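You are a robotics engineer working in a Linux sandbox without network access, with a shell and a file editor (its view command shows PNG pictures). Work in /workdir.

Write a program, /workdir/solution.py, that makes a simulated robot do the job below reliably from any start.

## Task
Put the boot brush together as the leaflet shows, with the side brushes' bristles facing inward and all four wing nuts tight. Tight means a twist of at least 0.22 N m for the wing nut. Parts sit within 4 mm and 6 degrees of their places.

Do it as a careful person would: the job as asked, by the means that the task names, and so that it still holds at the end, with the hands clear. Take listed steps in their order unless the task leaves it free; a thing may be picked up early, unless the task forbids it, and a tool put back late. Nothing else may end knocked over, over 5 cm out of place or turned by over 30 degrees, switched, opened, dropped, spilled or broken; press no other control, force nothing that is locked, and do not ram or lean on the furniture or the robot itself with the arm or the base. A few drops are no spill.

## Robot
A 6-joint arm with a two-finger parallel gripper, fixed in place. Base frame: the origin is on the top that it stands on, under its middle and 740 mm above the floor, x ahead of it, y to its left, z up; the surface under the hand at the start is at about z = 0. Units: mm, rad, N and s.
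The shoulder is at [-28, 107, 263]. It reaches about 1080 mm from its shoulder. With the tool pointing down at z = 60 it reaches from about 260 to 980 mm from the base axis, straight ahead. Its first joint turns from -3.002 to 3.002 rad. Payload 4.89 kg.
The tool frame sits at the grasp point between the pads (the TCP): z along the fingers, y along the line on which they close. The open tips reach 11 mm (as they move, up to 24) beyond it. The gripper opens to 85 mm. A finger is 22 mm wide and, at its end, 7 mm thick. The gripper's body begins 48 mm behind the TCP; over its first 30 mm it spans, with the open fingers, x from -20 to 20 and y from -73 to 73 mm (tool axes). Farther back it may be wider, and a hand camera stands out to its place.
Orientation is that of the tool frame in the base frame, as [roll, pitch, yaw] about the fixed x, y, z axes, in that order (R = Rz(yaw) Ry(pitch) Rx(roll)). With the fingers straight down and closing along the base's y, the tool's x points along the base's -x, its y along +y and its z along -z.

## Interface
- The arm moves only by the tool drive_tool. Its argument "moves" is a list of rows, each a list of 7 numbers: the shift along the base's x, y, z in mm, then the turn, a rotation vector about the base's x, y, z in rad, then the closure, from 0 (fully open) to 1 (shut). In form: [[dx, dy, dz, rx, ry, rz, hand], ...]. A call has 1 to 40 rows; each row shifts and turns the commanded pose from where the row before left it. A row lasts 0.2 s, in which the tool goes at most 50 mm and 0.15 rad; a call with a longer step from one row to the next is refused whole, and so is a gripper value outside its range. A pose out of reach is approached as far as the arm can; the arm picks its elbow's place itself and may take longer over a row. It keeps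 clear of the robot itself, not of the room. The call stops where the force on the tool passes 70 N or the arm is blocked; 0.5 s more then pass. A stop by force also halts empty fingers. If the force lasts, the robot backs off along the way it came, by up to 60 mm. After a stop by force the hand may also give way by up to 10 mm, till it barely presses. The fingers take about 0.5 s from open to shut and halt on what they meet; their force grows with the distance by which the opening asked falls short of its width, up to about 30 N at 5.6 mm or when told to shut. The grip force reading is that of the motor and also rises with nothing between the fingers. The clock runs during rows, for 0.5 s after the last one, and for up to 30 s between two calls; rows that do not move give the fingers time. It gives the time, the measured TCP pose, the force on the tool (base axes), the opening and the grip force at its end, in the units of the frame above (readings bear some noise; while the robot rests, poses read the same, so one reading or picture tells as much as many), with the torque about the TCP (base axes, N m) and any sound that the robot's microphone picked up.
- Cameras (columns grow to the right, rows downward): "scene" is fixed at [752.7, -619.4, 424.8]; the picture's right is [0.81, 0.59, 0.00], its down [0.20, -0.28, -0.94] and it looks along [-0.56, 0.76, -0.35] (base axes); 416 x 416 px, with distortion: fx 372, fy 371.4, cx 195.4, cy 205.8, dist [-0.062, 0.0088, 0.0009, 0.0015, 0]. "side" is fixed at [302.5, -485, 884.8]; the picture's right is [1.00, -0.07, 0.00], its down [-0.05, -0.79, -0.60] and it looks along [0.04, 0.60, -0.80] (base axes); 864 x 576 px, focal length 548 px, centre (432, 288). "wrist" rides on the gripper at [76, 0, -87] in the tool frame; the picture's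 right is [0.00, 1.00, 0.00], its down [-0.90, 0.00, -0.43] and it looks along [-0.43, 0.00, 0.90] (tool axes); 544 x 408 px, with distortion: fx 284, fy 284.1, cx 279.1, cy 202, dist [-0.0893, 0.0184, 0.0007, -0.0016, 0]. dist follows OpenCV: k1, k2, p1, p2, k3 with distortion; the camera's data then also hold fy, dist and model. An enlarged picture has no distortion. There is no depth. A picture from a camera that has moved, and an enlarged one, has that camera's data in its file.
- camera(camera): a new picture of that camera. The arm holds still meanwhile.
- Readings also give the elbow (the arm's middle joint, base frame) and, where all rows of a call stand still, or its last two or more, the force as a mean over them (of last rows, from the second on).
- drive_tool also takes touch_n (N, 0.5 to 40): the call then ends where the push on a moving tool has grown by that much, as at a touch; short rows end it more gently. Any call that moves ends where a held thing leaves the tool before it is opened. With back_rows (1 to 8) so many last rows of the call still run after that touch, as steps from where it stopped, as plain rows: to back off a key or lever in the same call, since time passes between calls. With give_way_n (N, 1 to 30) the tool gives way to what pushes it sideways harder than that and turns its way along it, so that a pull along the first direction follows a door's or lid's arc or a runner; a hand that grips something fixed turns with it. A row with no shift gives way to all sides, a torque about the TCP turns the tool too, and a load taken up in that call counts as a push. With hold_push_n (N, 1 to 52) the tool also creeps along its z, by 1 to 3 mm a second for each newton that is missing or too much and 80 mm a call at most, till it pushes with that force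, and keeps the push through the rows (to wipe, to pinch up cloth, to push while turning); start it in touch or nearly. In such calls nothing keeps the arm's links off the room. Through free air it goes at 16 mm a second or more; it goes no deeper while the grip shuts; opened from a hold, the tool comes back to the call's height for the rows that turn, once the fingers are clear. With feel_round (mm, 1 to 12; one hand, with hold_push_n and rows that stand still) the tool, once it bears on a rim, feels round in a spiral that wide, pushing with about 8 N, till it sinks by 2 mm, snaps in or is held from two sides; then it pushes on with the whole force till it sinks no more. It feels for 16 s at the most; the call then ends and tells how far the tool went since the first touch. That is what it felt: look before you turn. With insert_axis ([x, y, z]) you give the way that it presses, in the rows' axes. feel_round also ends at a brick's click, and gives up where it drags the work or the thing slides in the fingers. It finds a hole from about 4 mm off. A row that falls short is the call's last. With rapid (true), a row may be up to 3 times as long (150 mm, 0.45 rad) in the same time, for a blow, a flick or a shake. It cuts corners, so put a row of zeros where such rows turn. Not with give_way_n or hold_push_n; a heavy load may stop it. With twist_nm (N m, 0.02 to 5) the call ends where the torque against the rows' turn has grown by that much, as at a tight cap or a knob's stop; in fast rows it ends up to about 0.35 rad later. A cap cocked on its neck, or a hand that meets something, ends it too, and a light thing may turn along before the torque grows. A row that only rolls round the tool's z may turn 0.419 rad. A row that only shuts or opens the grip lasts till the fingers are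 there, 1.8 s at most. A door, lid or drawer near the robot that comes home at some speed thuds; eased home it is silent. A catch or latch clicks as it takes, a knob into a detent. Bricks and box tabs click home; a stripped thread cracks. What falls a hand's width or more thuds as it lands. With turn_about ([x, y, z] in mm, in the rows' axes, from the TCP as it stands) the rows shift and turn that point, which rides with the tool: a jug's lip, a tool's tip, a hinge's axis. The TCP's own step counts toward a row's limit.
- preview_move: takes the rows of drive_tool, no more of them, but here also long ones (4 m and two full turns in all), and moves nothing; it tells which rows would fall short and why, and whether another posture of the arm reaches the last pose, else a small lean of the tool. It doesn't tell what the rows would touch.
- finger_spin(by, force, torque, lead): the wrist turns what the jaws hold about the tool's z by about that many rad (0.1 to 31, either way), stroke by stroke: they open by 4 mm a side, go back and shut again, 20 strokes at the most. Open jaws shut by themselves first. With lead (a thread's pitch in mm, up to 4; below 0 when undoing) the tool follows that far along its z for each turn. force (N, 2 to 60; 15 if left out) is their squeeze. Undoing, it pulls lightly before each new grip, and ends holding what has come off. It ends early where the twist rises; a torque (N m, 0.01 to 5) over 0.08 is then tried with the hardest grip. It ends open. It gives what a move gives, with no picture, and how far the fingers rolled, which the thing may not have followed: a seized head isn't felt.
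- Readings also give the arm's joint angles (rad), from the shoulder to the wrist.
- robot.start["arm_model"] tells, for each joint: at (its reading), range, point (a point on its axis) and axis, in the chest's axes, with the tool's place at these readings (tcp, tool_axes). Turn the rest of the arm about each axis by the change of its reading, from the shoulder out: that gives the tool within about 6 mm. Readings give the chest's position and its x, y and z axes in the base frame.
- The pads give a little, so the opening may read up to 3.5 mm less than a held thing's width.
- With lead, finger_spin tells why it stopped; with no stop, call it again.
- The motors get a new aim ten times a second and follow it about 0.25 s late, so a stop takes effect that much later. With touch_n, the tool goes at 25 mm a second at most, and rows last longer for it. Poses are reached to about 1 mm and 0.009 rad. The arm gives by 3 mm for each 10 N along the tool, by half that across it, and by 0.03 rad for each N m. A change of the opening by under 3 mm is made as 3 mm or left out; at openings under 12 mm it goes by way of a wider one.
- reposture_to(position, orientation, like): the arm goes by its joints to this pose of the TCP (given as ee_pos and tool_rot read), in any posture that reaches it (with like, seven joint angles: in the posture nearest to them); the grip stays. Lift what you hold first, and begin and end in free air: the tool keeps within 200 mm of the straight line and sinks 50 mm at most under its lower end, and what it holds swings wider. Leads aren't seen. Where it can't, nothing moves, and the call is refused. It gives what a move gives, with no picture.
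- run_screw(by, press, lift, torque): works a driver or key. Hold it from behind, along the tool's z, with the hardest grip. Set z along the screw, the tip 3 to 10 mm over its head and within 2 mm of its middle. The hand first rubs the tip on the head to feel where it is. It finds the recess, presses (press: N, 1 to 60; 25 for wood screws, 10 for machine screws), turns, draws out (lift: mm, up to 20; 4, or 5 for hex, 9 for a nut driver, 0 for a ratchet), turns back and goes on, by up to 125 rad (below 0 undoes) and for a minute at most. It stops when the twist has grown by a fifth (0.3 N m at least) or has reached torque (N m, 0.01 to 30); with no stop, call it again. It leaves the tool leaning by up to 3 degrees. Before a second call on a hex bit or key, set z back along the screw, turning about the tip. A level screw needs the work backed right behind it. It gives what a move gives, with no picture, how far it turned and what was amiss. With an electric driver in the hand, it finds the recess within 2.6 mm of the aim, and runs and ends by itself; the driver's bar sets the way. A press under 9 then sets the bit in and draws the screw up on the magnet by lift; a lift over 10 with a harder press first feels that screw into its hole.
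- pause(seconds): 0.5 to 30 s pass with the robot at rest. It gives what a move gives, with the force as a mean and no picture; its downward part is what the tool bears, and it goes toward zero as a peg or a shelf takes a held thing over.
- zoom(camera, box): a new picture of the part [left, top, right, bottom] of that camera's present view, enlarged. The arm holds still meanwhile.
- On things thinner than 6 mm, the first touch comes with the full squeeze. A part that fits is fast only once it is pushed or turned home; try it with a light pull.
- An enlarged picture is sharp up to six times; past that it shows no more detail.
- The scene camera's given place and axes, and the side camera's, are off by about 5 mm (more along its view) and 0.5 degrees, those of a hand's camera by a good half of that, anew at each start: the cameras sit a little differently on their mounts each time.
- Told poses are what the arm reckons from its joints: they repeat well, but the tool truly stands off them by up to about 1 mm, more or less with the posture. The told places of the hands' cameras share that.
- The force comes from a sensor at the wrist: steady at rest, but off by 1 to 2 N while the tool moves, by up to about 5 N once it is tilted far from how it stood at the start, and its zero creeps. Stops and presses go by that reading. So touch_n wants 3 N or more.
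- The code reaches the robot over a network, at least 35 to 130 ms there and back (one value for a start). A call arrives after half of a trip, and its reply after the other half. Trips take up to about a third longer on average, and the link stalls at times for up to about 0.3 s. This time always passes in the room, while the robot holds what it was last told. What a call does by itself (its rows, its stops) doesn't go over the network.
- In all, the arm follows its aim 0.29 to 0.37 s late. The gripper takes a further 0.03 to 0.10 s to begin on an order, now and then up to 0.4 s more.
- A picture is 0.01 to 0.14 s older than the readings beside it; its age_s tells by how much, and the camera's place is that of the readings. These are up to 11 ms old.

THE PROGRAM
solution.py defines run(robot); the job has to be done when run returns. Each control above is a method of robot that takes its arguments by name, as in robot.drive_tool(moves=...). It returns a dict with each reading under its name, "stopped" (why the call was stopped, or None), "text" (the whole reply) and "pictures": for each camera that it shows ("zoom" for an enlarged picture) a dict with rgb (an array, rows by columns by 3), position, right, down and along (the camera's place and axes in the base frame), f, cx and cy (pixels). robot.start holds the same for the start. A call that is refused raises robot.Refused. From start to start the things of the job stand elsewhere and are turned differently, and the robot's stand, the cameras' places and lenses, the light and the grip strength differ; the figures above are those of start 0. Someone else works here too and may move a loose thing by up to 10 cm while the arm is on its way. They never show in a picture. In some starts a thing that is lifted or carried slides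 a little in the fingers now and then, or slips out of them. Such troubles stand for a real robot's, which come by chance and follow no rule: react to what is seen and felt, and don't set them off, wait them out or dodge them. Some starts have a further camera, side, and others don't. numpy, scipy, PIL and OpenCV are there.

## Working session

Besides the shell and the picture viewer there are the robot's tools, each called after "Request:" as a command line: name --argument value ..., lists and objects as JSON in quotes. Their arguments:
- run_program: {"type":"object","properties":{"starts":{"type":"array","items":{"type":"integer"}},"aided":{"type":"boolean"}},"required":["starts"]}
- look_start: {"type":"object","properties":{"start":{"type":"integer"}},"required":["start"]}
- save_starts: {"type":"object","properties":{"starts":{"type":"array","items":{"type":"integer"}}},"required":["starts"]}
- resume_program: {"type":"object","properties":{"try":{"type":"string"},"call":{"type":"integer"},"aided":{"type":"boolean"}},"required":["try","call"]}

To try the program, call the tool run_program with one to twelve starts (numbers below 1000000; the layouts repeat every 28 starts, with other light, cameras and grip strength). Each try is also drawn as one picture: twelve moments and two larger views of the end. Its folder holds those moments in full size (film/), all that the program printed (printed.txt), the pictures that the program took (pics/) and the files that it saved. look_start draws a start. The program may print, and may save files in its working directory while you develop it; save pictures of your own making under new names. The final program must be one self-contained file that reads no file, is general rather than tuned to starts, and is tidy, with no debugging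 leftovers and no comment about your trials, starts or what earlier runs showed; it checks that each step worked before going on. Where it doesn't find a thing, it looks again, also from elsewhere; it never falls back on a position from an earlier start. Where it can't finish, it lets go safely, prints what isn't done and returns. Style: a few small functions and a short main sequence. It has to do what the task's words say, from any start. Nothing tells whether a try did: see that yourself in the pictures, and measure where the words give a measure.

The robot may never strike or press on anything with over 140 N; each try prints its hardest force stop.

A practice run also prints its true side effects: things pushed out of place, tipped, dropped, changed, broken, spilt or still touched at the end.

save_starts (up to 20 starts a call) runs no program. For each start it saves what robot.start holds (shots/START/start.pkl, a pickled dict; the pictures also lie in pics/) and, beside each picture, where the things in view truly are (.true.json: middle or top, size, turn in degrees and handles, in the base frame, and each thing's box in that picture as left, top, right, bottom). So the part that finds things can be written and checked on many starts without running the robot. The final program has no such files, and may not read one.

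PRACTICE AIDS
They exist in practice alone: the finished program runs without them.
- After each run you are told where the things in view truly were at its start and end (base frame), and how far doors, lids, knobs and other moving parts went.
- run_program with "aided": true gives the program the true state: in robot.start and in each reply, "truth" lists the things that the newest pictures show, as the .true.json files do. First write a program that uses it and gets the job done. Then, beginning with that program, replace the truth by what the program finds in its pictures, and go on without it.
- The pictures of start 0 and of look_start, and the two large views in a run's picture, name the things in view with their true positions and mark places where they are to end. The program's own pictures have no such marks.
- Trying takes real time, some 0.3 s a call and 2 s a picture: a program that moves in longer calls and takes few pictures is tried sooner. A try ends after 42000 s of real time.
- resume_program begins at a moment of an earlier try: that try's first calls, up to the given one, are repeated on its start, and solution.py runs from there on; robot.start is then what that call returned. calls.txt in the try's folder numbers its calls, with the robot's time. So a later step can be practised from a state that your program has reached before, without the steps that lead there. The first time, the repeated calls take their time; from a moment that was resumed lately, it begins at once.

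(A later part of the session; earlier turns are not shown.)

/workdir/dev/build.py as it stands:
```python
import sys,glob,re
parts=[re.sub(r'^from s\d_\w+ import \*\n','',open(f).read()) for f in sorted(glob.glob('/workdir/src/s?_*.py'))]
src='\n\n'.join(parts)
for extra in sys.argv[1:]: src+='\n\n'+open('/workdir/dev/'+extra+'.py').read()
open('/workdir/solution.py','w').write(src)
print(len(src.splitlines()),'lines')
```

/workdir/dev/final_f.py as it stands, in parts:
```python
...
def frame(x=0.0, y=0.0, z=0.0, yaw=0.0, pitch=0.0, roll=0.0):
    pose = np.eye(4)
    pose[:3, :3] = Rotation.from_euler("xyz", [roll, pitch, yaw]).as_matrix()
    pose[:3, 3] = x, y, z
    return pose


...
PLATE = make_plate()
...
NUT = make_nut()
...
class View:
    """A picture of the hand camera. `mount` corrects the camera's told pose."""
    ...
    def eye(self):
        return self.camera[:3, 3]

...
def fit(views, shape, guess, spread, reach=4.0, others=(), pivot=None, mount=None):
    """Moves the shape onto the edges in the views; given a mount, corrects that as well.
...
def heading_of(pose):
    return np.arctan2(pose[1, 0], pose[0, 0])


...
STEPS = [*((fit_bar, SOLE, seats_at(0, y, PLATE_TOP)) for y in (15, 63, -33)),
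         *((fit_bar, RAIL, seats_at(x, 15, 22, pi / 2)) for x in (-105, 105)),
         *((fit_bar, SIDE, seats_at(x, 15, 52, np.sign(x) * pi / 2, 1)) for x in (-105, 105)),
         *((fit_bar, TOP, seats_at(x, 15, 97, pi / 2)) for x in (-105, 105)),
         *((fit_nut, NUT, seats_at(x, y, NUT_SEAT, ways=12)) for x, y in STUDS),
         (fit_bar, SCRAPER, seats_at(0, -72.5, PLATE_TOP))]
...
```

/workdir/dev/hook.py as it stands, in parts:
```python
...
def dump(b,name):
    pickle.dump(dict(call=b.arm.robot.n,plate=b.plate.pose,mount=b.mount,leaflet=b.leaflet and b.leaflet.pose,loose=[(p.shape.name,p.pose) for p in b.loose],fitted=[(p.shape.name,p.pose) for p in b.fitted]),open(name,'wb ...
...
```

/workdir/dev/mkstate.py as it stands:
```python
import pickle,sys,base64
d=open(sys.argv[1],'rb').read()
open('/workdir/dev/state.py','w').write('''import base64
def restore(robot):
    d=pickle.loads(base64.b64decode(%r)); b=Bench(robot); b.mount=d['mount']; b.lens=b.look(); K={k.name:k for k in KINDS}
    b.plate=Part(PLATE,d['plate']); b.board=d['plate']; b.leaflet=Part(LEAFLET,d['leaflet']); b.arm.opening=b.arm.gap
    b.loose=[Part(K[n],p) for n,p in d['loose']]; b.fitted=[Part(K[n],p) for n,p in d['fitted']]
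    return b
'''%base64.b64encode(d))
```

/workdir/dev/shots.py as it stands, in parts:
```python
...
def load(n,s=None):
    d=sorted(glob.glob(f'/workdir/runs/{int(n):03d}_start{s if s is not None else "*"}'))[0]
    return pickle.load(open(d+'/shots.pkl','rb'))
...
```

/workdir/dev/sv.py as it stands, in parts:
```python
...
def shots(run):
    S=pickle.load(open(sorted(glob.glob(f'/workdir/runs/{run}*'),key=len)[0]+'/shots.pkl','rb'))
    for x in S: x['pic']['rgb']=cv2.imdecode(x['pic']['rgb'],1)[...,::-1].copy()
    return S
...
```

Request:
run_program --starts '[421,424,425,426,431,432,434,437,440,444,445,446]'

```text
start 421: the program ran to its end; ended at 1641 s after 1059 calls; force stops 0; side effects: none; picture: runs/055_start421/film.png
truly, at the start (base frame, mm): mud scraper bar middle [395.0, -34.0, 29.0], turned -26.0 degrees; sole brush middle [224.0, 125.0, 28.0], turned -45.0 degrees; sole brush middle [41.0, 288.0, 28.0], turned -45.0 degrees; sole brush middle [347.0, -114.0, 23.0], turned -53.0 degrees; spacer rail middle [216.0, 385.0, 24.0], turned -45.0 degrees; side brush middle [163.0, 459.0, 32.0], turned 144.0 degrees; top bar middle [103.0, 498.0, 15.0], turned -45.0 degrees; spacer rail middle [484.0, 117.0, 24.0], turned -45.0 degrees; side brush middle [582.0, 93.0, 32.0], turned 129.0 degrees; top bar middle [665.0, 25.0, 15.0], turned -47.0 degrees; wing nut middle [52.0, 374.0, 18.0], turned 143.0 degrees; wing nut middle [-63.0, 315.0, 8.0], turned -146.0 degrees; wing nut middle [92.0, 339.0, 19.0], turned 45.0 degrees; wing nut middle [131.0, 300.0, 19.0], turned 45.0 degrees; boot brush plate middle [329.0, 230.0, 67.0], turned -45.0 degrees; boot brush leaflet middle [494.0, 396.0, 133.0], turned -47.0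 degrees
truly, at the end (base frame, mm): mud scraper bar middle [276.0, 179.0, 37.0], turned -45.0 degrees; sole brush middle [338.0, 241.0, 36.0], turned -45.0 degrees; sole brush middle [372.0, 275.0, 36.0], turned 135.0 degrees; sole brush middle [305.0, 207.0, 36.0], turned 135.0 degrees; spacer rail middle [263.0, 315.0, 46.0], turned -45.0 degrees; side brush middle [274.0, 305.0, 83.0], turned -46.0 degrees; top bar middle [264.0, 315.0, 112.0], turned -45.0 degrees; spacer rail middle [412.0, 166.0, 46.0], turned -45.0 degrees; side brush middle [402.0, 177.0, 83.0], turned 134.0 degrees; top bar middle [412.0, 166.0, 112.0], turned -45.0 degrees; wing nut middle [378.0, 132.0, 128.0], turned 16.0 degrees; wing nut middle [446.0, 200.0, 128.0], turned -52.0 degrees; wing nut middle [298.0, 349.0, 128.0], turned 42.0 degrees; wing nut middle [230.0, 281.0, 128.0], turned 40.0 degrees; boot brush plate middle [327.0, 230.0, 67.0], turned -45.0 degrees; blue work board middle [300.0, 202.0, 5.0], turned -45.0 degrees
Setback: the wing nut has slid in the fingers
The boot brush is assembled.

start 424: the program ran to its end; ended at 1701 s after 1140 calls; force stops 0; side effects: none; picture: runs/055_start424/film.png
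truly, at the start (base frame, mm): mud scraper bar middle [349.0, -160.0, 20.0], turned 145.0 degrees; sole brush middle [224.0, 125.0, 28.0], turned -45.0 degrees; sole brush middle [41.0, 288.0, 28.0], turned -45.0 degrees; sole brush middle [387.0, -58.0, 28.0], turned -45.0 degrees; spacer rail middle [216.0, 385.0, 24.0], turned -45.0 degrees; side brush middle [159.0, 442.0, 32.0], turned -45.0 degrees; top bar middle [103.0, 498.0, 15.0], turned -45.0 degrees; spacer rail middle [484.0, 117.0, 24.0], turned -45.0 degrees; side brush middle [541.0, 60.0, 32.0], turned 135.0 degrees; top bar middle [591.0, -31.0, 15.0], turned -59.0 degrees; wing nut middle [33.0, 389.0, 18.0], turned -17.0 degrees; wing nut middle [178.0, 562.0, 8.0], turned -29.0 degrees; wing nut middle [92.0, 339.0, 19.0], turned 45.0 degrees; wing nut middle [122.0, 305.0, 18.0], turned -83.0 degrees; boot brush leaflet middle [491.0, 392.0, 133.0], turned -45.0 degrees; small yellow t-shirt middle [702.0, 519.0, 22.0], its own corners (two of the hem, then the upper outer ends) [[721.0, 571.0, 3.0], [704.0, 511.0, 2.0], [636.0, 539.0, 1.0], [815.0, 468.0, 1.0]], the middle of its top edge [695.0, 461.0, 2.0], 22% lying open
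truly, at the end (base frame, mm): mud scraper bar middle [277.0, 179.0, 37.0], turned 135.0 degrees; sole brush middle [339.0, 241.0, 36.0], turned 134.0 degrees; sole brush middle [305.0, 207.0, 36.0], turned -45.0 degrees; sole brush middle [373.0, 274.0, 36.0], turned -45.0 degrees; spacer rail middle [266.0, 315.0, 46.0], turned -45.0 degrees; side brush middle [276.0, 304.0, 83.0], turned -45.0 degrees; top bar middle [265.0, 315.0, 112.0], turned -45.0 degrees; spacer rail middle [414.0, 165.0, 46.0], turned -46.0 degrees; side brush middle [403.0, 176.0, 83.0], turned 134.0 degrees; top bar middle [414.0, 165.0, 112.0], turned -46.0 degrees; wing nut middle [379.0, 132.0, 128.0], turned 7.0 degrees; wing nut middle [447.0, 199.0, 128.0], turned -170.0 degrees; wing nut middle [232.0, 281.0, 128.0], turned -134.0 degrees; wing nut middle [300.0, 349.0, 128.0], turned 39.0 degrees; boot brush plate middle [329.0, 230.0, 67.0], turned -45.0 degrees; blue work board middle [301.0, 201.0, 5.0], turned -45.0 degrees
Setback: a move ended early (stopped in row 2: the held thing left the tool; the commanded pose is now the measured one)
Setback: a move ended early (stopped in row 2: the held thing left the tool; the commanded pose is now the measured one)
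The boot brush is assembled.

start 425: the program ran to its end; ended at 1942 s after 1245 calls; force stops 0; side effects: none; picture: runs/055_start425/film.png
truly, at the start (base frame, mm): mud scraper bar middle [255.0, -340.0, 29.0], turned -90.0 degrees; sole brush middle [197.0, -70.0, 28.0], turned -90.0 degrees; sole brush middle [183.0, 175.0, 28.0], turned -90.0 degrees; sole brush middle [136.0, -339.0, 27.0], turned -126.0 degrees; spacer rail middle [375.0, 120.0, 24.0], turned -90.0 degrees; side brush middle [375.0, 200.0, 32.0], turned -90.0 degrees; top bar middle [375.0, 280.0, 15.0], turned -90.0 degrees; spacer rail middle [356.0, -254.0, 24.0], turned 101.0 degrees; side brush middle [375.0, -340.0, 32.0], turned 90.0 degrees; top bar middle [375.0, -420.0, 15.0], turned -90.0 degrees; wing nut middle [269.0, 276.0, 18.0], turned 32.0 degrees; wing nut middle [118.0, 227.0, 9.0], turned -179.0 degrees; wing nut middle [279.0, 323.0, 10.0], turned 2.0 degrees; wing nut middle [245.0, 109.0, 18.0], turned 101.0 degrees; boot brush leaflet middle [572.0, -86.0, 133.0], turned -90.0 degrees; boot brush plate middle [345.0, -70.0, 67.0], turned -90.0 degrees
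truly, at the end (base frame, mm): mud scraper bar middle [272.0, -69.0, 37.0], turned 90.0 degrees; sole brush middle [407.0, -69.0, 36.0], turned -90.0 degrees; sole brush middle [359.0, -70.0, 36.0], turned -90.0 degrees; sole brush middle [311.0, -69.0, 36.0], turned 90.0 degrees; spacer rail middle [359.0, 35.0, 46.0], turned -90.0 degrees; side brush middle [358.0, 20.0, 83.0], turned -90.0 degrees; top bar middle [359.0, 35.0, 112.0], turned -90.0 degrees; spacer rail middle [359.0, -175.0, 46.0], turned 90.0 degrees; side brush middle [359.0, -160.0, 83.0], turned 90.0 degrees; top bar middle [359.0, -175.0, 112.0], turned -90.0 degrees; wing nut middle [407.0, 35.0, 128.0], turned 141.0 degrees; wing nut middle [311.0, -175.0, 128.0], turned 114.0 degrees; wing nut middle [407.0, -175.0, 128.0], turned -63.0 degrees; wing nut middle [311.0, 35.0, 128.0], turned -33.0 degrees; boot brush plate middle [344.0, -70.0, 67.0], turned -90.0 degrees; blue work board middle [304.0, -70.0, 5.0], turned -90.0 degrees
Setback: the top bar has moved
The boot brush is assembled.

start 426: the program ran to its end; ended at 1759 s after 1141 calls; force stops 0; side effects: none; picture: runs/055_start426/film.png
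truly, at the start (base frame, mm): mud scraper bar middle [239.0, -393.0, 29.0], turned 88.0 degrees; sole brush middle [247.0, -70.0, 28.0], turned -90.0 degrees; sole brush middle [233.0, 175.0, 28.0], turned -90.0 degrees; sole brush middle [152.0, -311.0, 24.0], turned -67.0 degrees; spacer rail middle [425.0, 120.0, 24.0], turned -90.0 degrees; side brush middle [425.0, 200.0, 32.0], turned -90.0 degrees; top bar middle [425.0, 280.0, 15.0], turned -90.0 degrees; spacer rail middle [425.0, -260.0, 24.0], turned -90.0 degrees; side brush middle [520.0, -328.0, 31.0], turned 84.0 degrees; top bar middle [458.0, -428.0, 15.0], turned -99.0 degrees; wing nut middle [290.0, 306.0, 18.0], turned 122.0 degrees; wing nut middle [319.0, 246.0, 18.0], turned 175.0 degrees; wing nut middle [281.0, 176.0, 18.0], turned -87.0 degrees; wing nut middle [305.0, 120.0, 19.0], turned 0.0 degrees; boot brush leaflet middle [625.0, -70.0, 133.0], turned -90.0 degrees; folded green t-shirt middle [877.0, 193.0, 36.0], turned 91.0 degrees
truly, at the end (base frame, mm): mud scraper bar middle [322.0, -70.0, 37.0], turned -90.0 degrees; sole brush middle [410.0, -70.0, 36.0], turned -90.0 degrees; sole brush middle [458.0, -70.0, 36.0], turned 89.0 degrees; sole brush middle [362.0, -69.0, 36.0], turned -90.0 degrees; spacer rail middle [410.0, 35.0, 46.0], turned -90.0 degrees; side brush middle [410.0, 20.0, 83.0], turned -90.0 degrees; top bar middle [411.0, 35.0, 112.0], turned -90.0 degrees; spacer rail middle [410.0, -175.0, 46.0], turned -90.0 degrees; side brush middle [410.0, -161.0, 83.0], turned 90.0 degrees; top bar middle [410.0, -175.0, 112.0], turned -90.0 degrees; wing nut middle [458.0, -175.0, 128.0], turned 146.0 degrees; wing nut middle [362.0, -175.0, 128.0], turned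 121.0 degrees; wing nut middle [458.0, 35.0, 128.0], turned 3.0 degrees; wing nut middle [362.0, 35.0, 128.0], turned -29.0 degrees; boot brush plate middle [395.0, -70.0, 67.0], turned -90.0 degrees; blue work board middle [354.0, -70.0, 5.0], turned -90.0 degrees
Setback: the side brush has slid in the fingers
The boot brush is assembled.

start 431: the program ran to its end; ended at 1426 s after 900 calls; force stops 0; side effects: none; picture: runs/055_start431/film.png
truly, at the start (base frame, mm): mud scraper bar middle [456.0, -25.0, 29.0], turned -45.0 degrees; sole brush middle [224.0, 125.0, 28.0], turned -45.0 degrees; sole brush middle [41.0, 288.0, 28.0], turned -45.0 degrees; sole brush middle [385.0, -109.0, 27.0], turned -55.0 degrees; spacer rail middle [204.0, 378.0, 24.0], turned 137.0 degrees; side brush middle [159.0, 442.0, 32.0], turned -45.0 degrees; top bar middle [103.0, 498.0, 15.0], turned -45.0 degrees; spacer rail middle [484.0, 129.0, 24.0], turned -40.0 degrees; side brush middle [541.0, 60.0, 32.0], turned 135.0 degrees; top bar middle [617.0, 13.0, 15.0], turned 152.0 degrees; wing nut middle [-62.0, 316.0, 8.0], turned -111.0 degrees; wing nut middle [42.0, 419.0, 18.0], turned -37.0 degrees; wing nut middle [92.0, 339.0, 19.0], turned 45.0 degrees; wing nut middle [131.0, 300.0, 19.0], turned 45.0 degrees; boot brush leaflet middle [491.0, 392.0, 133.0], turned -45.0 degrees; boot brush plate middle [329.0, 230.0, 67.0], turned -45.0 degrees
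truly, at the end (base frame, mm): mud scraper bar middle [278.0, 179.0, 37.0], turned -45.0 degrees; sole brush middle [338.0, 241.0, 36.0], turned -45.0 degrees; sole brush middle [373.0, 275.0, 36.0], turned -45.0 degrees; sole brush middle [305.0, 207.0, 36.0], turned 135.0 degrees; spacer rail middle [264.0, 315.0, 46.0], turned 135.0 degrees; side brush middle [275.0, 304.0, 83.0], turned -45.0 degrees; top bar middle [265.0, 315.0, 112.0], turned -45.0 degrees; spacer rail middle [413.0, 167.0, 46.0], turned -45.0 degrees; side brush middle [403.0, 177.0, 83.0], turned 134.0 degrees; top bar middle [414.0, 167.0, 112.0], turned 135.0 degrees; wing nut middle [447.0, 201.0, 128.0], turned -166.0 degrees; wing nut middle [379.0, 133.0, 128.0], turned -171.0 degrees; wing nut middle [299.0, 349.0, 128.0], turned -136.0 degrees; wing nut middle [231.0, 281.0, 128.0], turned 35.0 degrees; boot brush plate middle [328.0, 231.0, 67.0], turned -45.0 degrees; blue work board middle [300.0, 202.0, 5.0], turned -45.0 degrees
The boot brush is assembled.

start 432: the program ran to its end; ended at 1587 s after 1044 calls; force stops 0; side effects: none; picture: runs/055_start432/film.png
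truly, at the start (base frame, mm): mud scraper bar middle [456.0, -25.0, 29.0], turned -45.0 degrees; sole brush middle [224.0, 125.0, 28.0], turned -45.0 degrees; sole brush middle [41.0, 288.0, 28.0], turned -45.0 degrees; sole brush middle [337.0, -137.0, 25.0], turned -128.0 degrees; spacer rail middle [216.0, 385.0, 24.0], turned -45.0 degrees; side brush middle [159.0, 442.0, 32.0], turned -45.0 degrees; top bar middle [103.0, 499.0, 15.0], turned -45.0 degrees; spacer rail middle [484.0, 117.0, 24.0], turned -45.0 degrees; side brush middle [541.0, 60.0, 32.0], turned 135.0 degrees; top bar middle [598.0, 4.0, 15.0], turned -45.0 degrees; wing nut middle [-67.0, 323.0, 9.0], turned 24.0 degrees; wing nut middle [26.0, 387.0, 18.0], turned -113.0 degrees; wing nut middle [92.0, 339.0, 19.0], turned 45.0 degrees; wing nut middle [148.0, 288.0, 18.0], turned 17.0 degrees; blue work board middle [301.0, 202.0, 5.0], turned -45.0 degrees; boot brush plate middle [329.0, 230.0, 67.0], turned -45.0 degrees
truly, at the end (base frame, mm): mud scraper bar middle [277.0, 179.0, 37.0], turned 135.0 degrees; sole brush middle [339.0, 241.0, 36.0], turned 135.0 degrees; sole brush middle [372.0, 275.0, 36.0], turned -45.0 degrees; sole brush middle [305.0, 206.0, 36.0], turned 135.0 degrees; spacer rail middle [264.0, 315.0, 46.0], turned -45.0 degrees; side brush middle [275.0, 304.0, 83.0], turned -46.0 degrees; top bar middle [264.0, 316.0, 112.0], turned -45.0 degrees; spacer rail middle [414.0, 167.0, 46.0], turned -45.0 degrees; side brush middle [403.0, 177.0, 83.0], turned 134.0 degrees; top bar middle [413.0, 166.0, 112.0], turned -45.0 degrees; wing nut middle [447.0, 201.0, 128.0], turned 10.0 degrees; wing nut middle [379.0, 133.0, 128.0], turned -170.0 degrees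; wing nut middle [231.0, 282.0, 128.0], turned -129.0 degrees; wing nut middle [299.0, 349.0, 128.0], turned 47.0 degrees; boot brush plate middle [328.0, 230.0, 67.0], turned -45.0 degrees; blue work board middle [300.0, 201.0, 5.0], turned -45.0 degrees
The boot brush is assembled.

start 434: the program ran to its end; ended at 1529 s after 997 calls; force stops 0; side effects: none; picture: runs/055_start434/film.png
truly, at the start (base frame, mm): mud scraper bar middle [491.0, -60.0, 29.0], turned -45.0 degrees; sole brush middle [260.0, 90.0, 28.0], turned -45.0 degrees; sole brush middle [76.0, 253.0, 28.0], turned -45.0 degrees; sole brush middle [423.0, -93.0, 28.0], turned -45.0 degrees; spacer rail middle [251.0, 350.0, 24.0], turned -45.0 degrees; side brush middle [203.0, 430.0, 32.0], turned -34.0 degrees; top bar middle [138.0, 463.0, 15.0], turned -45.0 degrees; spacer rail middle [520.0, 81.0, 24.0], turned -45.0 degrees; side brush middle [601.0, 23.0, 32.0], turned -46.0 degrees; top bar middle [633.0, -32.0, 15.0], turned -45.0 degrees; wing nut middle [27.0, 414.0, 8.0], turned 52.0 degrees; wing nut middle [88.0, 343.0, 19.0], turned 45.0 degrees; wing nut middle [119.0, 283.0, 18.0], turned -155.0 degrees; wing nut middle [166.0, 265.0, 19.0], turned 45.0 degrees; boot brush leaflet middle [527.0, 357.0, 133.0], turned -45.0 degrees; boot brush plate middle [364.0, 194.0, 67.0], turned -45.0 degrees
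truly, at the end (base frame, mm): mud scraper bar middle [314.0, 144.0, 37.0], turned 135.0 degrees; sole brush middle [375.0, 206.0, 36.0], turned -45.0 degrees; sole brush middle [410.0, 240.0, 36.0], turned 135.0 degrees; sole brush middle [342.0, 171.0, 36.0], turned 135.0 degrees; spacer rail middle [302.0, 281.0, 46.0], turned -45.0 degrees; side brush middle [312.0, 270.0, 83.0], turned -45.0 degrees; top bar middle [301.0, 280.0, 112.0], turned -45.0 degrees; spacer rail middle [449.0, 131.0, 46.0], turned -45.0 degrees; side brush middle [439.0, 141.0, 83.0], turned 135.0 degrees; top bar middle [450.0, 132.0, 112.0], turned -45.0 degrees; wing nut middle [483.0, 165.0, 128.0], turned 18.0 degrees; wing nut middle [335.0, 314.0, 128.0], turned -138.0 degrees; wing nut middle [415.0, 98.0, 128.0], turned 161.0 degrees; wing nut middle [267.0, 246.0, 128.0], turned 19.0 degrees; boot brush plate middle [365.0, 195.0, 67.0], turned -45.0 degrees; blue work board middle [336.0, 166.0, 5.0], turned -45.0 degrees
Setback: a move ended early (stopped in row 1: the held thing left the tool; the commanded pose is now the measured one)
The boot brush is assembled.

start 437: the program ran to its end; ended at 1935 s after 1111 calls; force stops 0; side effects: none; picture: runs/055_start437/film.png
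truly, at the start (base frame, mm): mud scraper bar middle [607.0, -200.0, 29.0], turned 116.0 degrees; sole brush middle [366.0, -16.0, 28.0], turned -45.0 degrees; sole brush middle [182.0, 147.0, 28.0], turned -45.0 degrees; sole brush middle [443.0, -270.0, 24.0], turned 89.0 degrees; spacer rail middle [357.0, 244.0, 24.0], turned -45.0 degrees; side brush middle [300.0, 301.0, 32.0], turned -45.0 degrees; top bar middle [244.0, 357.0, 15.0], turned -45.0 degrees; spacer rail middle [626.0, -25.0, 24.0], turned -45.0 degrees; side brush middle [683.0, -82.0, 32.0], turned 135.0 degrees; top bar middle [739.0, -138.0, 15.0], turned -45.0 degrees; wing nut middle [160.0, 293.0, 18.0], turned -16.0 degrees; wing nut middle [84.0, 168.0, 9.0], turned 169.0 degrees; wing nut middle [224.0, 248.0, 18.0], turned -52.0 degrees; wing nut middle [285.0, 147.0, 18.0], turned -106.0 degrees; boot brush plate middle [470.0, 88.0, 67.0], turned -45.0 degrees; blue work board middle [442.0, 60.0, 5.0], turned -45.0 degrees
truly, at the end (base frame, mm): mud scraper bar middle [419.0, 36.0, 37.0], turned -45.0 degrees; sole brush middle [481.0, 99.0, 36.0], turned -45.0 degrees; sole brush middle [515.0, 133.0, 36.0], turned -45.0 degrees; sole brush middle [447.0, 66.0, 36.0], turned -45.0 degrees; spacer rail middle [408.0, 174.0, 46.0], turned -44.0 degrees; side brush middle [418.0, 163.0, 83.0], turned -46.0 degrees; top bar middle [407.0, 174.0, 112.0], turned -45.0 degrees; spacer rail middle [556.0, 25.0, 46.0], turned -44.0 degrees; side brush middle [545.0, 34.0, 83.0], turned 135.0 degrees; top bar middle [555.0, 25.0, 112.0], turned -45.0 degrees; wing nut middle [589.0, 58.0, 128.0], turned -16.0 degrees; wing nut middle [521.0, -9.0, 128.0], turned -13.0 degrees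; wing nut middle [441.0, 207.0, 128.0], turned -171.0 degrees; wing nut middle [373.0, 140.0, 128.0], turned -170.0 degrees; boot brush plate middle [470.0, 88.0, 67.0], turned -45.0 degrees; blue work board middle [442.0, 60.0, 5.0], turned -45.0 degrees
Setback: the sole brush has moved
Setback: a move ended early (stopped in row 5: the held thing left the tool; the commanded pose is now the measured one)
The boot brush is assembled.

start 440: the program ran to its end; ended at 1368 s after 878 calls; force stops 0; side effects: none; picture: runs/055_start440/film.png
truly, at the start (base frame, mm): mud scraper bar middle [347.0, -173.0, 20.0], turned -75.0 degrees; sole brush middle [224.0, 125.0, 28.0], turned -45.0 degrees; sole brush middle [41.0, 288.0, 28.0], turned -45.0 degrees; sole brush middle [421.0, -73.0, 28.0], turned 127.0 degrees; spacer rail middle [216.0, 385.0, 24.0], turned -45.0 degrees; side brush middle [159.0, 442.0, 32.0], turned -45.0 degrees; top bar middle [103.0, 498.0, 15.0], turned -45.0 degrees; spacer rail middle [478.0, 124.0, 24.0], turned 147.0 degrees; side brush middle [541.0, 60.0, 32.0], turned 135.0 degrees; top bar middle [598.0, 3.0, 15.0], turned -45.0 degrees; wing nut middle [14.0, 432.0, 18.0], turned -151.0 degrees; wing nut middle [92.0, 339.0, 19.0], turned 45.0 degrees; wing nut middle [131.0, 300.0, 19.0], turned 45.0 degrees; boot brush leaflet middle [491.0, 392.0, 133.0], turned -45.0 degrees; boot brush plate middle [329.0, 230.0, 67.0], turned -45.0 degrees; blue work board middle [301.0, 201.0, 5.0], turned -45.0 degrees
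truly, at the end (base frame, mm): mud scraper bar middle [279.0, 178.0, 37.0], turned 135.0 degrees; sole brush middle [340.0, 241.0, 36.0], turned -45.0 degrees; sole brush middle [374.0, 274.0, 36.0], turned -45.0 degrees; sole brush middle [306.0, 206.0, 36.0], turned -45.0 degrees; spacer rail middle [265.0, 314.0, 46.0], turned -45.0 degrees; side brush middle [276.0, 303.0, 83.0], turned -45.0 degrees; top bar middle [266.0, 315.0, 112.0], turned -45.0 degrees; spacer rail middle [414.0, 165.0, 46.0], turned 135.0 degrees; side brush middle [405.0, 176.0, 83.0], turned 135.0 degrees; top bar middle [414.0, 166.0, 112.0], turned -45.0 degrees; wing nut middle [380.0, 132.0, 128.0], turned -163.0 degrees; wing nut middle [448.0, 200.0, 128.0], turned -169.0 degrees; wing nut middle [299.0, 348.0, 128.0], turned -137.0 degrees; wing nut middle [232.0, 280.0, 128.0], turned 43.0 degrees; boot brush plate middle [329.0, 229.0, 67.0], turned -45.0 degrees; blue work board middle [300.0, 201.0, 5.0], turned -45.0 degrees
The boot brush is assembled.

start 444: the program ran to its end; ended at 1557 s after 970 calls; force stops 0; side effects: none; picture: runs/055_start444/film.png
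truly, at the start (base frame, mm): mud scraper bar middle [491.0, -60.0, 29.0], turned -45.0 degrees; sole brush middle [260.0, 90.0, 28.0], turned -45.0 degrees; sole brush middle [76.0, 253.0, 28.0], turned -45.0 degrees; sole brush middle [416.0, -158.0, 26.0], turned 1.0 degrees; spacer rail middle [251.0, 350.0, 24.0], turned -45.0 degrees; side brush middle [231.0, 430.0, 32.0], turned 141.0 degrees; top bar middle [138.0, 463.0, 15.0], turned -45.0 degrees; spacer rail middle [520.0, 81.0, 24.0], turned -45.0 degrees; side brush middle [576.0, 24.0, 32.0], turned 135.0 degrees; top bar middle [687.0, 22.0, 15.0], turned -32.0 degrees; wing nut middle [-21.0, 291.0, 8.0], turned 126.0 degrees; wing nut middle [88.0, 343.0, 19.0], turned 45.0 degrees; wing nut middle [-2.0, 372.0, 18.0], turned -138.0 degrees; wing nut middle [185.0, 257.0, 18.0], turned -70.0 degrees; boot brush leaflet middle [527.0, 357.0, 133.0], turned -45.0 degrees; boot brush plate middle [364.0, 194.0, 67.0], turned -45.0 degrees
truly, at the end (base frame, mm): mud scraper bar middle [312.0, 143.0, 37.0], turned -45.0 degrees; sole brush middle [373.0, 205.0, 36.0], turned -45.0 degrees; sole brush middle [408.0, 238.0, 36.0], turned -45.0 degrees; sole brush middle [339.0, 171.0, 36.0], turned -45.0 degrees; spacer rail middle [299.0, 279.0, 46.0], turned -45.0 degrees; side brush middle [309.0, 269.0, 83.0], turned -45.0 degrees; top bar middle [300.0, 279.0, 112.0], turned -45.0 degrees; spacer rail middle [449.0, 131.0, 46.0], turned -45.0 degrees; side brush middle [439.0, 142.0, 83.0], turned 135.0 degrees; top bar middle [449.0, 131.0, 112.0], turned -45.0 degrees; wing nut middle [415.0, 97.0, 128.0], turned 163.0 degrees; wing nut middle [265.0, 245.0, 128.0], turned -165.0 degrees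; wing nut middle [482.0, 165.0, 128.0], turned -167.0 degrees; wing nut middle [333.0, 313.0, 128.0], turned -141.0 degrees; boot brush plate middle [363.0, 194.0, 67.0], turned -45.0 degrees; blue work board middle [335.0, 166.0, 5.0], turned -45.0 degrees
The boot brush is assembled.

start 445: the program ran to its end; ended at 1630 s after 1008 calls; force stops 0; side effects: none; picture: runs/055_start445/film.png
truly, at the start (base frame, mm): mud scraper bar middle [491.0, -60.0, 29.0], turned -45.0 degrees; sole brush middle [260.0, 90.0, 28.0], turned -45.0 degrees; sole brush middle [76.0, 253.0, 28.0], turned -45.0 degrees; sole brush middle [424.0, -192.0, 26.0], turned -155.0 degrees; spacer rail middle [251.0, 350.0, 24.0], turned -45.0 degrees; side brush middle [239.0, 464.0, 32.0], turned -42.0 degrees; top bar middle [120.0, 462.0, 15.0], turned 121.0 degrees; spacer rail middle [520.0, 81.0, 24.0], turned -45.0 degrees; side brush middle [605.0, 45.0, 32.0], turned -34.0 degrees; top bar middle [617.0, -50.0, 15.0], turned -37.0 degrees; wing nut middle [50.0, 382.0, 19.0], turned 45.0 degrees; wing nut middle [173.0, 391.0, 18.0], turned -24.0 degrees; wing nut middle [93.0, 342.0, 18.0], turned 133.0 degrees; wing nut middle [166.0, 265.0, 19.0], turned 45.0 degrees; boot brush leaflet middle [527.0, 357.0, 133.0], turned -45.0 degrees; boot brush plate middle [364.0, 194.0, 67.0], turned -45.0 degrees
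truly, at the end (base frame, mm): mud scraper bar middle [314.0, 143.0, 37.0], turned -45.0 degrees; sole brush middle [374.0, 205.0, 36.0], turned -45.0 degrees; sole brush middle [408.0, 239.0, 36.0], turned 135.0 degrees; sole brush middle [340.0, 170.0, 36.0], turned 135.0 degrees; spacer rail middle [301.0, 279.0, 46.0], turned -45.0 degrees; side brush middle [311.0, 269.0, 83.0], turned -45.0 degrees; top bar middle [300.0, 280.0, 112.0], turned 135.0 degrees; spacer rail middle [449.0, 131.0, 46.0], turned -45.0 degrees; side brush middle [438.0, 141.0, 83.0], turned 134.0 degrees; top bar middle [449.0, 130.0, 112.0], turned -45.0 degrees; wing nut middle [334.0, 313.0, 128.0], turned -136.0 degrees; wing nut middle [414.0, 96.0, 128.0], turned -19.0 degrees; wing nut middle [482.0, 164.0, 128.0], turned -169.0 degrees; wing nut middle [266.0, 245.0, 128.0], turned 17.0 degrees; boot brush plate middle [364.0, 194.0, 67.0], turned -45.0 degrees; blue work board middle [335.0, 165.0, 5.0], turned -45.0 degrees
Setback: the side brush has slid in the fingers
The boot brush is assembled.

start 446: the program ran to its end; ended at 1655 s after 1126 calls; force stops 0; side effects: none; picture: runs/055_start446/film.png
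truly, at the start (base frame, mm): mud scraper bar middle [476.0, -37.0, 29.0], turned -64.0 degrees; sole brush middle [224.0, 125.0, 28.0], turned -45.0 degrees; sole brush middle [41.0, 288.0, 28.0], turned -45.0 degrees; sole brush middle [387.0, -58.0, 28.0], turned -45.0 degrees; spacer rail middle [216.0, 385.0, 24.0], turned -45.0 degrees; side brush middle [143.0, 433.0, 32.0], turned -45.0 degrees; top bar middle [103.0, 499.0, 15.0], turned -45.0 degrees; spacer rail middle [484.0, 117.0, 24.0], turned -45.0 degrees; side brush middle [541.0, 60.0, 32.0], turned 135.0 degrees; top bar middle [598.0, 4.0, 15.0], turned -45.0 degrees; wing nut middle [26.0, 381.0, 18.0], turned 110.0 degrees; wing nut middle [-52.0, 299.0, 8.0], turned -138.0 degrees; wing nut middle [92.0, 339.0, 19.0], turned 45.0 degrees; wing nut middle [131.0, 301.0, 19.0], turned 45.0 degrees
truly, at the end (base frame, mm): mud scraper bar middle [278.0, 180.0, 37.0], turned 135.0 degrees; sole brush middle [339.0, 242.0, 36.0], turned 135.0 degrees; sole brush middle [304.0, 209.0, 36.0], turned 135.0 degrees; sole brush middle [372.0, 276.0, 36.0], turned 135.0 degrees; spacer rail middle [265.0, 317.0, 46.0], turned -45.0 degrees; side brush middle [275.0, 305.0, 83.0], turned -45.0 degrees; top bar middle [265.0, 316.0, 112.0], turned -45.0 degrees; spacer rail middle [413.0, 168.0, 46.0], turned -45.0 degrees; side brush middle [403.0, 178.0, 83.0], turned 135.0 degrees; top bar middle [414.0, 167.0, 112.0], turned -45.0 degrees; wing nut middle [379.0, 133.0, 128.0], turned -165.0 degrees; wing nut middle [447.0, 201.0, 128.0], turned -163.0 degrees; wing nut middle [299.0, 350.0, 128.0], turned -139.0 degrees; wing nut middle [231.0, 282.0, 128.0], turned 42.0 degrees; boot brush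 plate middle [328.0, 231.0, 67.0], turned -45.0 degrees; blue work board middle [300.0, 202.0, 5.0], turned -45.0 degrees
Setback: the sole brush has moved
Setback: a move ended early (stopped in row 2: the held thing left the tool; the commanded pose is now the measured one)
The boot brush is assembled.
```

View /workdir/runs/055_start444/film.png

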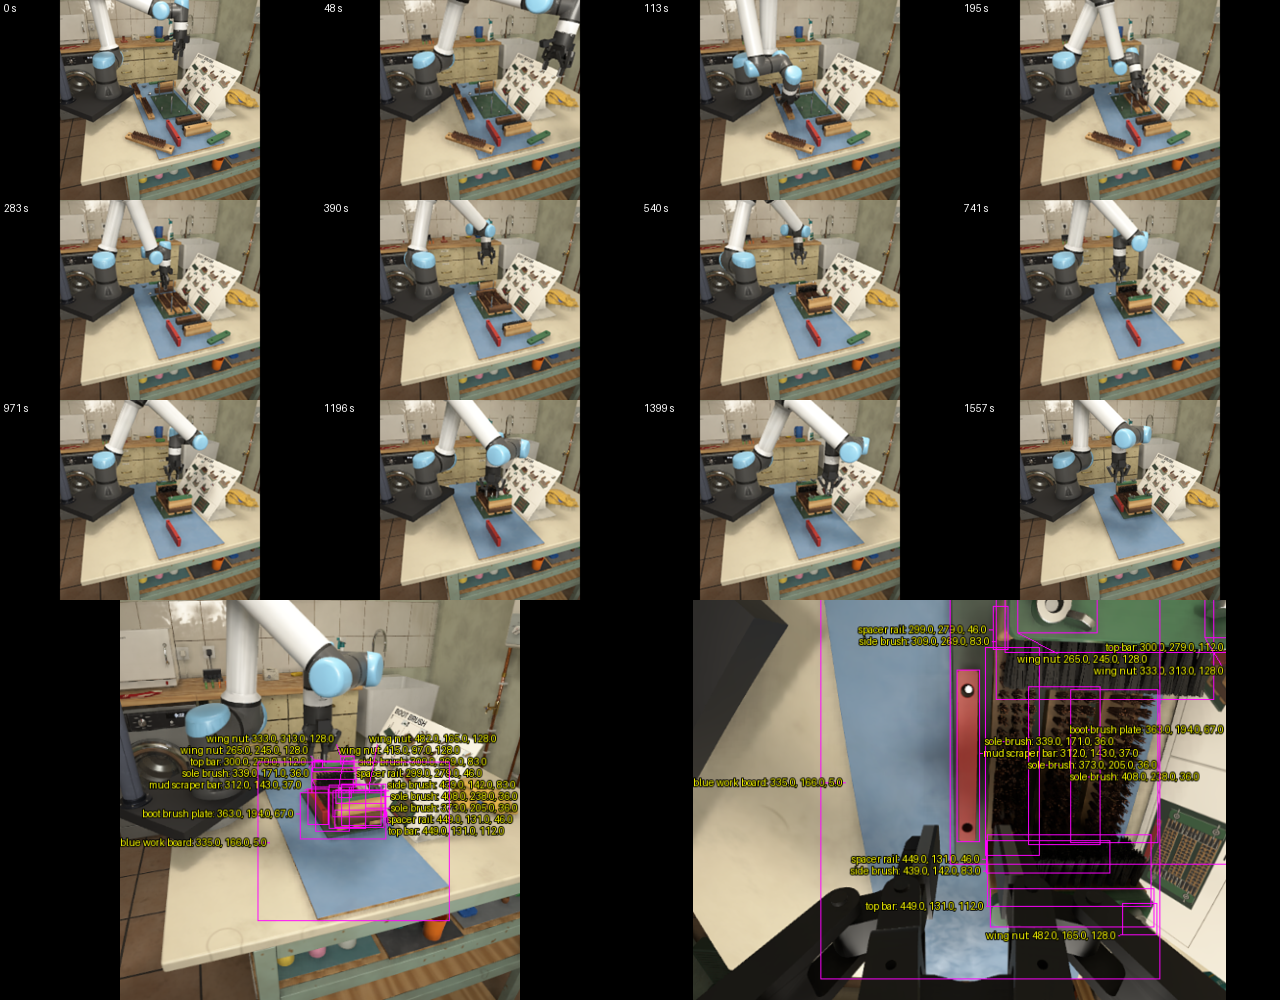

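```bash
cd /workdir; ls -d runs/025*; sed -n '/^def experiment/,/^$/p' runs/025*/solution.py | cut -c1-220; tail -3 runs/055_start440/calls.txt
```

```text
runs/025_start37
def experiment(robot):
    b=restore(robot); a=b.arm; STATE['quiet']=1
    for nut in [p for p in b.fitted if p.shape is NUT]:
        b.fitted.remove(nut); b.loose.append(nut); h0=heading_of(nut.pose)
        if not inspect(b,nut) or approach(b,nut,HUB_GRASPS,[nut.pose],3.0) is None: print('no grasp'); continue
        nut.pose=frame(*nut.pose[:2,3],9+109,heading_of(nut.pose)); h0=heading_of(nut.pose)
        a.feel(raised(nut.pose@nut.grasp,2),5); a.settle(nut.pose@nut.grasp,0,.9); g=a.grip(0); M=[a.twist]
        for k in range(22):
            a.roll(-0.05,stride=0.05); M.append(a.twist)
        a.grip(46); a.move(raised(a.aim,40)); inspect(b,nut)
        print('gap',g,'twist',np.round(M,2).tolist(),'nut turned',round(float(np.degrees((heading_of(nut.pose)-h0+pi/2)%pi-pi/2))))
        b.loose.remove(nut); b.fitted.append(nut)
876 1359.7 s drive_tool
877 1364.6 s drive_tool
878 1367.7 s drive_tool
```

```bash
cd /workdir && cat > dev/d34.py <<'E'
import sys,pickle,cv2,json,glob,os; sys.path.insert(0,'dev')
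from final_f import *
S=pickle.load(open('runs/045_start388/shots.pkl','rb'))
def told(j):
    T=np.eye(4); T[:3]=np.c_[j['right'],j['down'],j['along'],j['position']]; return T
M=inv(S[0]['pose'])@told(S[0]['pic'])
fs=sorted((f for f in glob.glob('runs/055_start440/pics/*.json') if not os.path.basename(f).startswith('000_')),key=lambda f:int(os.path.basename(f).split('_')[0]))
def V(f):
    j=json.load(open(f)); j['rgb']=cv2.imread(f[:-4]+'png')[...,::-1]
    return View(j,told(j)@inv(M),85,np.eye(4))
r=fit([V(f) for f in fs[:5]],PLATE,frame(329,230,9,-pi/4),(12,12,0.3,0.001,0.001,0.02),28,mount=np.eye(4)); print(r.quality,r.pose[:3,3])
P=frame(*r.pose[:2,3],9,heading_of(r.pose))
nuts=[('wing nut',frame(x,y,118,np.radians(a))) for x,y,a in ((380,132,-163),(448,200,-169),(299,348,-137),(232,280,43))]
pickle.dump(dict(call=878,plate=P,mount=r.mount,leaflet=frame(491,392,0,-pi/4),loose=[],
  fitted=[(sh.name,P@seats[0]) for _,sh,seats in STEPS if sh is not NUT]+nuts),open('dev/s440.pkl','wb'))
E
python3 dev/d34.py && python3 dev/mkstate.py dev/s440.pkl && sed -n '/^def experiment/,/^$/p' runs/025*/solution.py > dev/e27.py && python3 dev/build.py e27 hook state
```

```text
0.8286213765358915 [328.60438404 229.89063887   9.0763604 ]
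1556 lines
```

Request:
resume_program --try "055_start440" --call 878

```text
start 440: the program ran to its end; ended at 1591 s after 177 calls; force stops 0; side effects: none; picture: runs/056_start440/film.png
truly, at the start (base frame, mm): mud scraper bar middle [347.0, -173.0, 20.0], turned -75.0 degrees; sole brush middle [224.0, 125.0, 28.0], turned -45.0 degrees; sole brush middle [41.0, 288.0, 28.0], turned -45.0 degrees; sole brush middle [421.0, -73.0, 28.0], turned 127.0 degrees; spacer rail middle [216.0, 385.0, 24.0], turned -45.0 degrees; side brush middle [159.0, 442.0, 32.0], turned -45.0 degrees; top bar middle [103.0, 498.0, 15.0], turned -45.0 degrees; spacer rail middle [478.0, 124.0, 24.0], turned 147.0 degrees; side brush middle [541.0, 60.0, 32.0], turned 135.0 degrees; top bar middle [598.0, 3.0, 15.0], turned -45.0 degrees; wing nut middle [14.0, 432.0, 18.0], turned -151.0 degrees; wing nut middle [92.0, 339.0, 19.0], turned 45.0 degrees; wing nut middle [131.0, 300.0, 19.0], turned 45.0 degrees; boot brush leaflet middle [491.0, 392.0, 133.0], turned -45.0 degrees; boot brush plate middle [329.0, 230.0, 67.0], turned -45.0 degrees; blue work board middle [301.0, 201.0, 5.0], turned -45.0 degrees
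truly, at the end (base frame, mm): mud scraper bar middle [279.0, 178.0, 37.0], turned 135.0 degrees; sole brush middle [340.0, 241.0, 36.0], turned -45.0 degrees; sole brush middle [374.0, 274.0, 36.0], turned -45.0 degrees; sole brush middle [306.0, 206.0, 36.0], turned -45.0 degrees; spacer rail middle [265.0, 314.0, 46.0], turned -45.0 degrees; side brush middle [276.0, 303.0, 83.0], turned -45.0 degrees; top bar middle [266.0, 315.0, 112.0], turned -45.0 degrees; spacer rail middle [414.0, 165.0, 46.0], turned 135.0 degrees; side brush middle [405.0, 176.0, 83.0], turned 135.0 degrees; top bar middle [414.0, 166.0, 112.0], turned -45.0 degrees; wing nut middle [380.0, 132.0, 128.0], turned -126.0 degrees; wing nut middle [448.0, 200.0, 128.0], turned -135.0 degrees; wing nut middle [299.0, 348.0, 128.0], turned -102.0 degrees; wing nut middle [232.0, 280.0, 128.0], turned 78.0 degrees; boot brush plate middle [329.0, 229.0, 67.0], turned -45.0 degrees; blue work board middle [300.0, 201.0, 5.0], turned -45.0 degrees
gap 16.8 twist [0.01, -0.05, 0.01, -0.03, -0.01, 0.02, 0.04, 0.03, -0.08, -0.18, -0.18, -0.33, -0.34, -0.3, -0.22, -0.18, -0.17, -0.11, -0.09, -0.07, -0.05, -0.03, -0.04] nut turned 37
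gap 16.8 twist [0.01, -0.08, -0.05, -0.02, -0.01, 0.01, 0.05, 0.03, -0.07, -0.15, -0.26, -0.4, -0.4, -0.41, -0.31, -0.31, -0.26, -0.2, -0.19, -0.16, -0.11, -0.12, -0.08] nut turned 34
gap 16.8 twist [0.01, -0.08, -0.05, -0.02, -0.03, 0.02, 0.04, 0.04, -0.07, -0.17, -0.2, -0.39, -0.36, -0.29, -0.26, -0.23, -0.17, -0.17, -0.12, -0.09, -0.07, -0.06, -0.04] nut turned 35
gap 16.8 twist [0.01, -0.04, -0.07, -0.03, -0.01, 0.0, 0.04, 0.04, -0.07, -0.17, -0.16, -0.35, -0.35, -0.39, -0.28, -0.25, -0.25, -0.19, -0.15, -0.14, -0.11, -0.09, -0.08] nut turned 34
real 527 s, cpu 35 s, sim 1590 s, 18 pictures
```

```bash
cd /workdir && cp dev/final_f.py solution.py && cmp solution.py runs/055_start440/solution.py && echo "final restored"
```

```text
final restored
```

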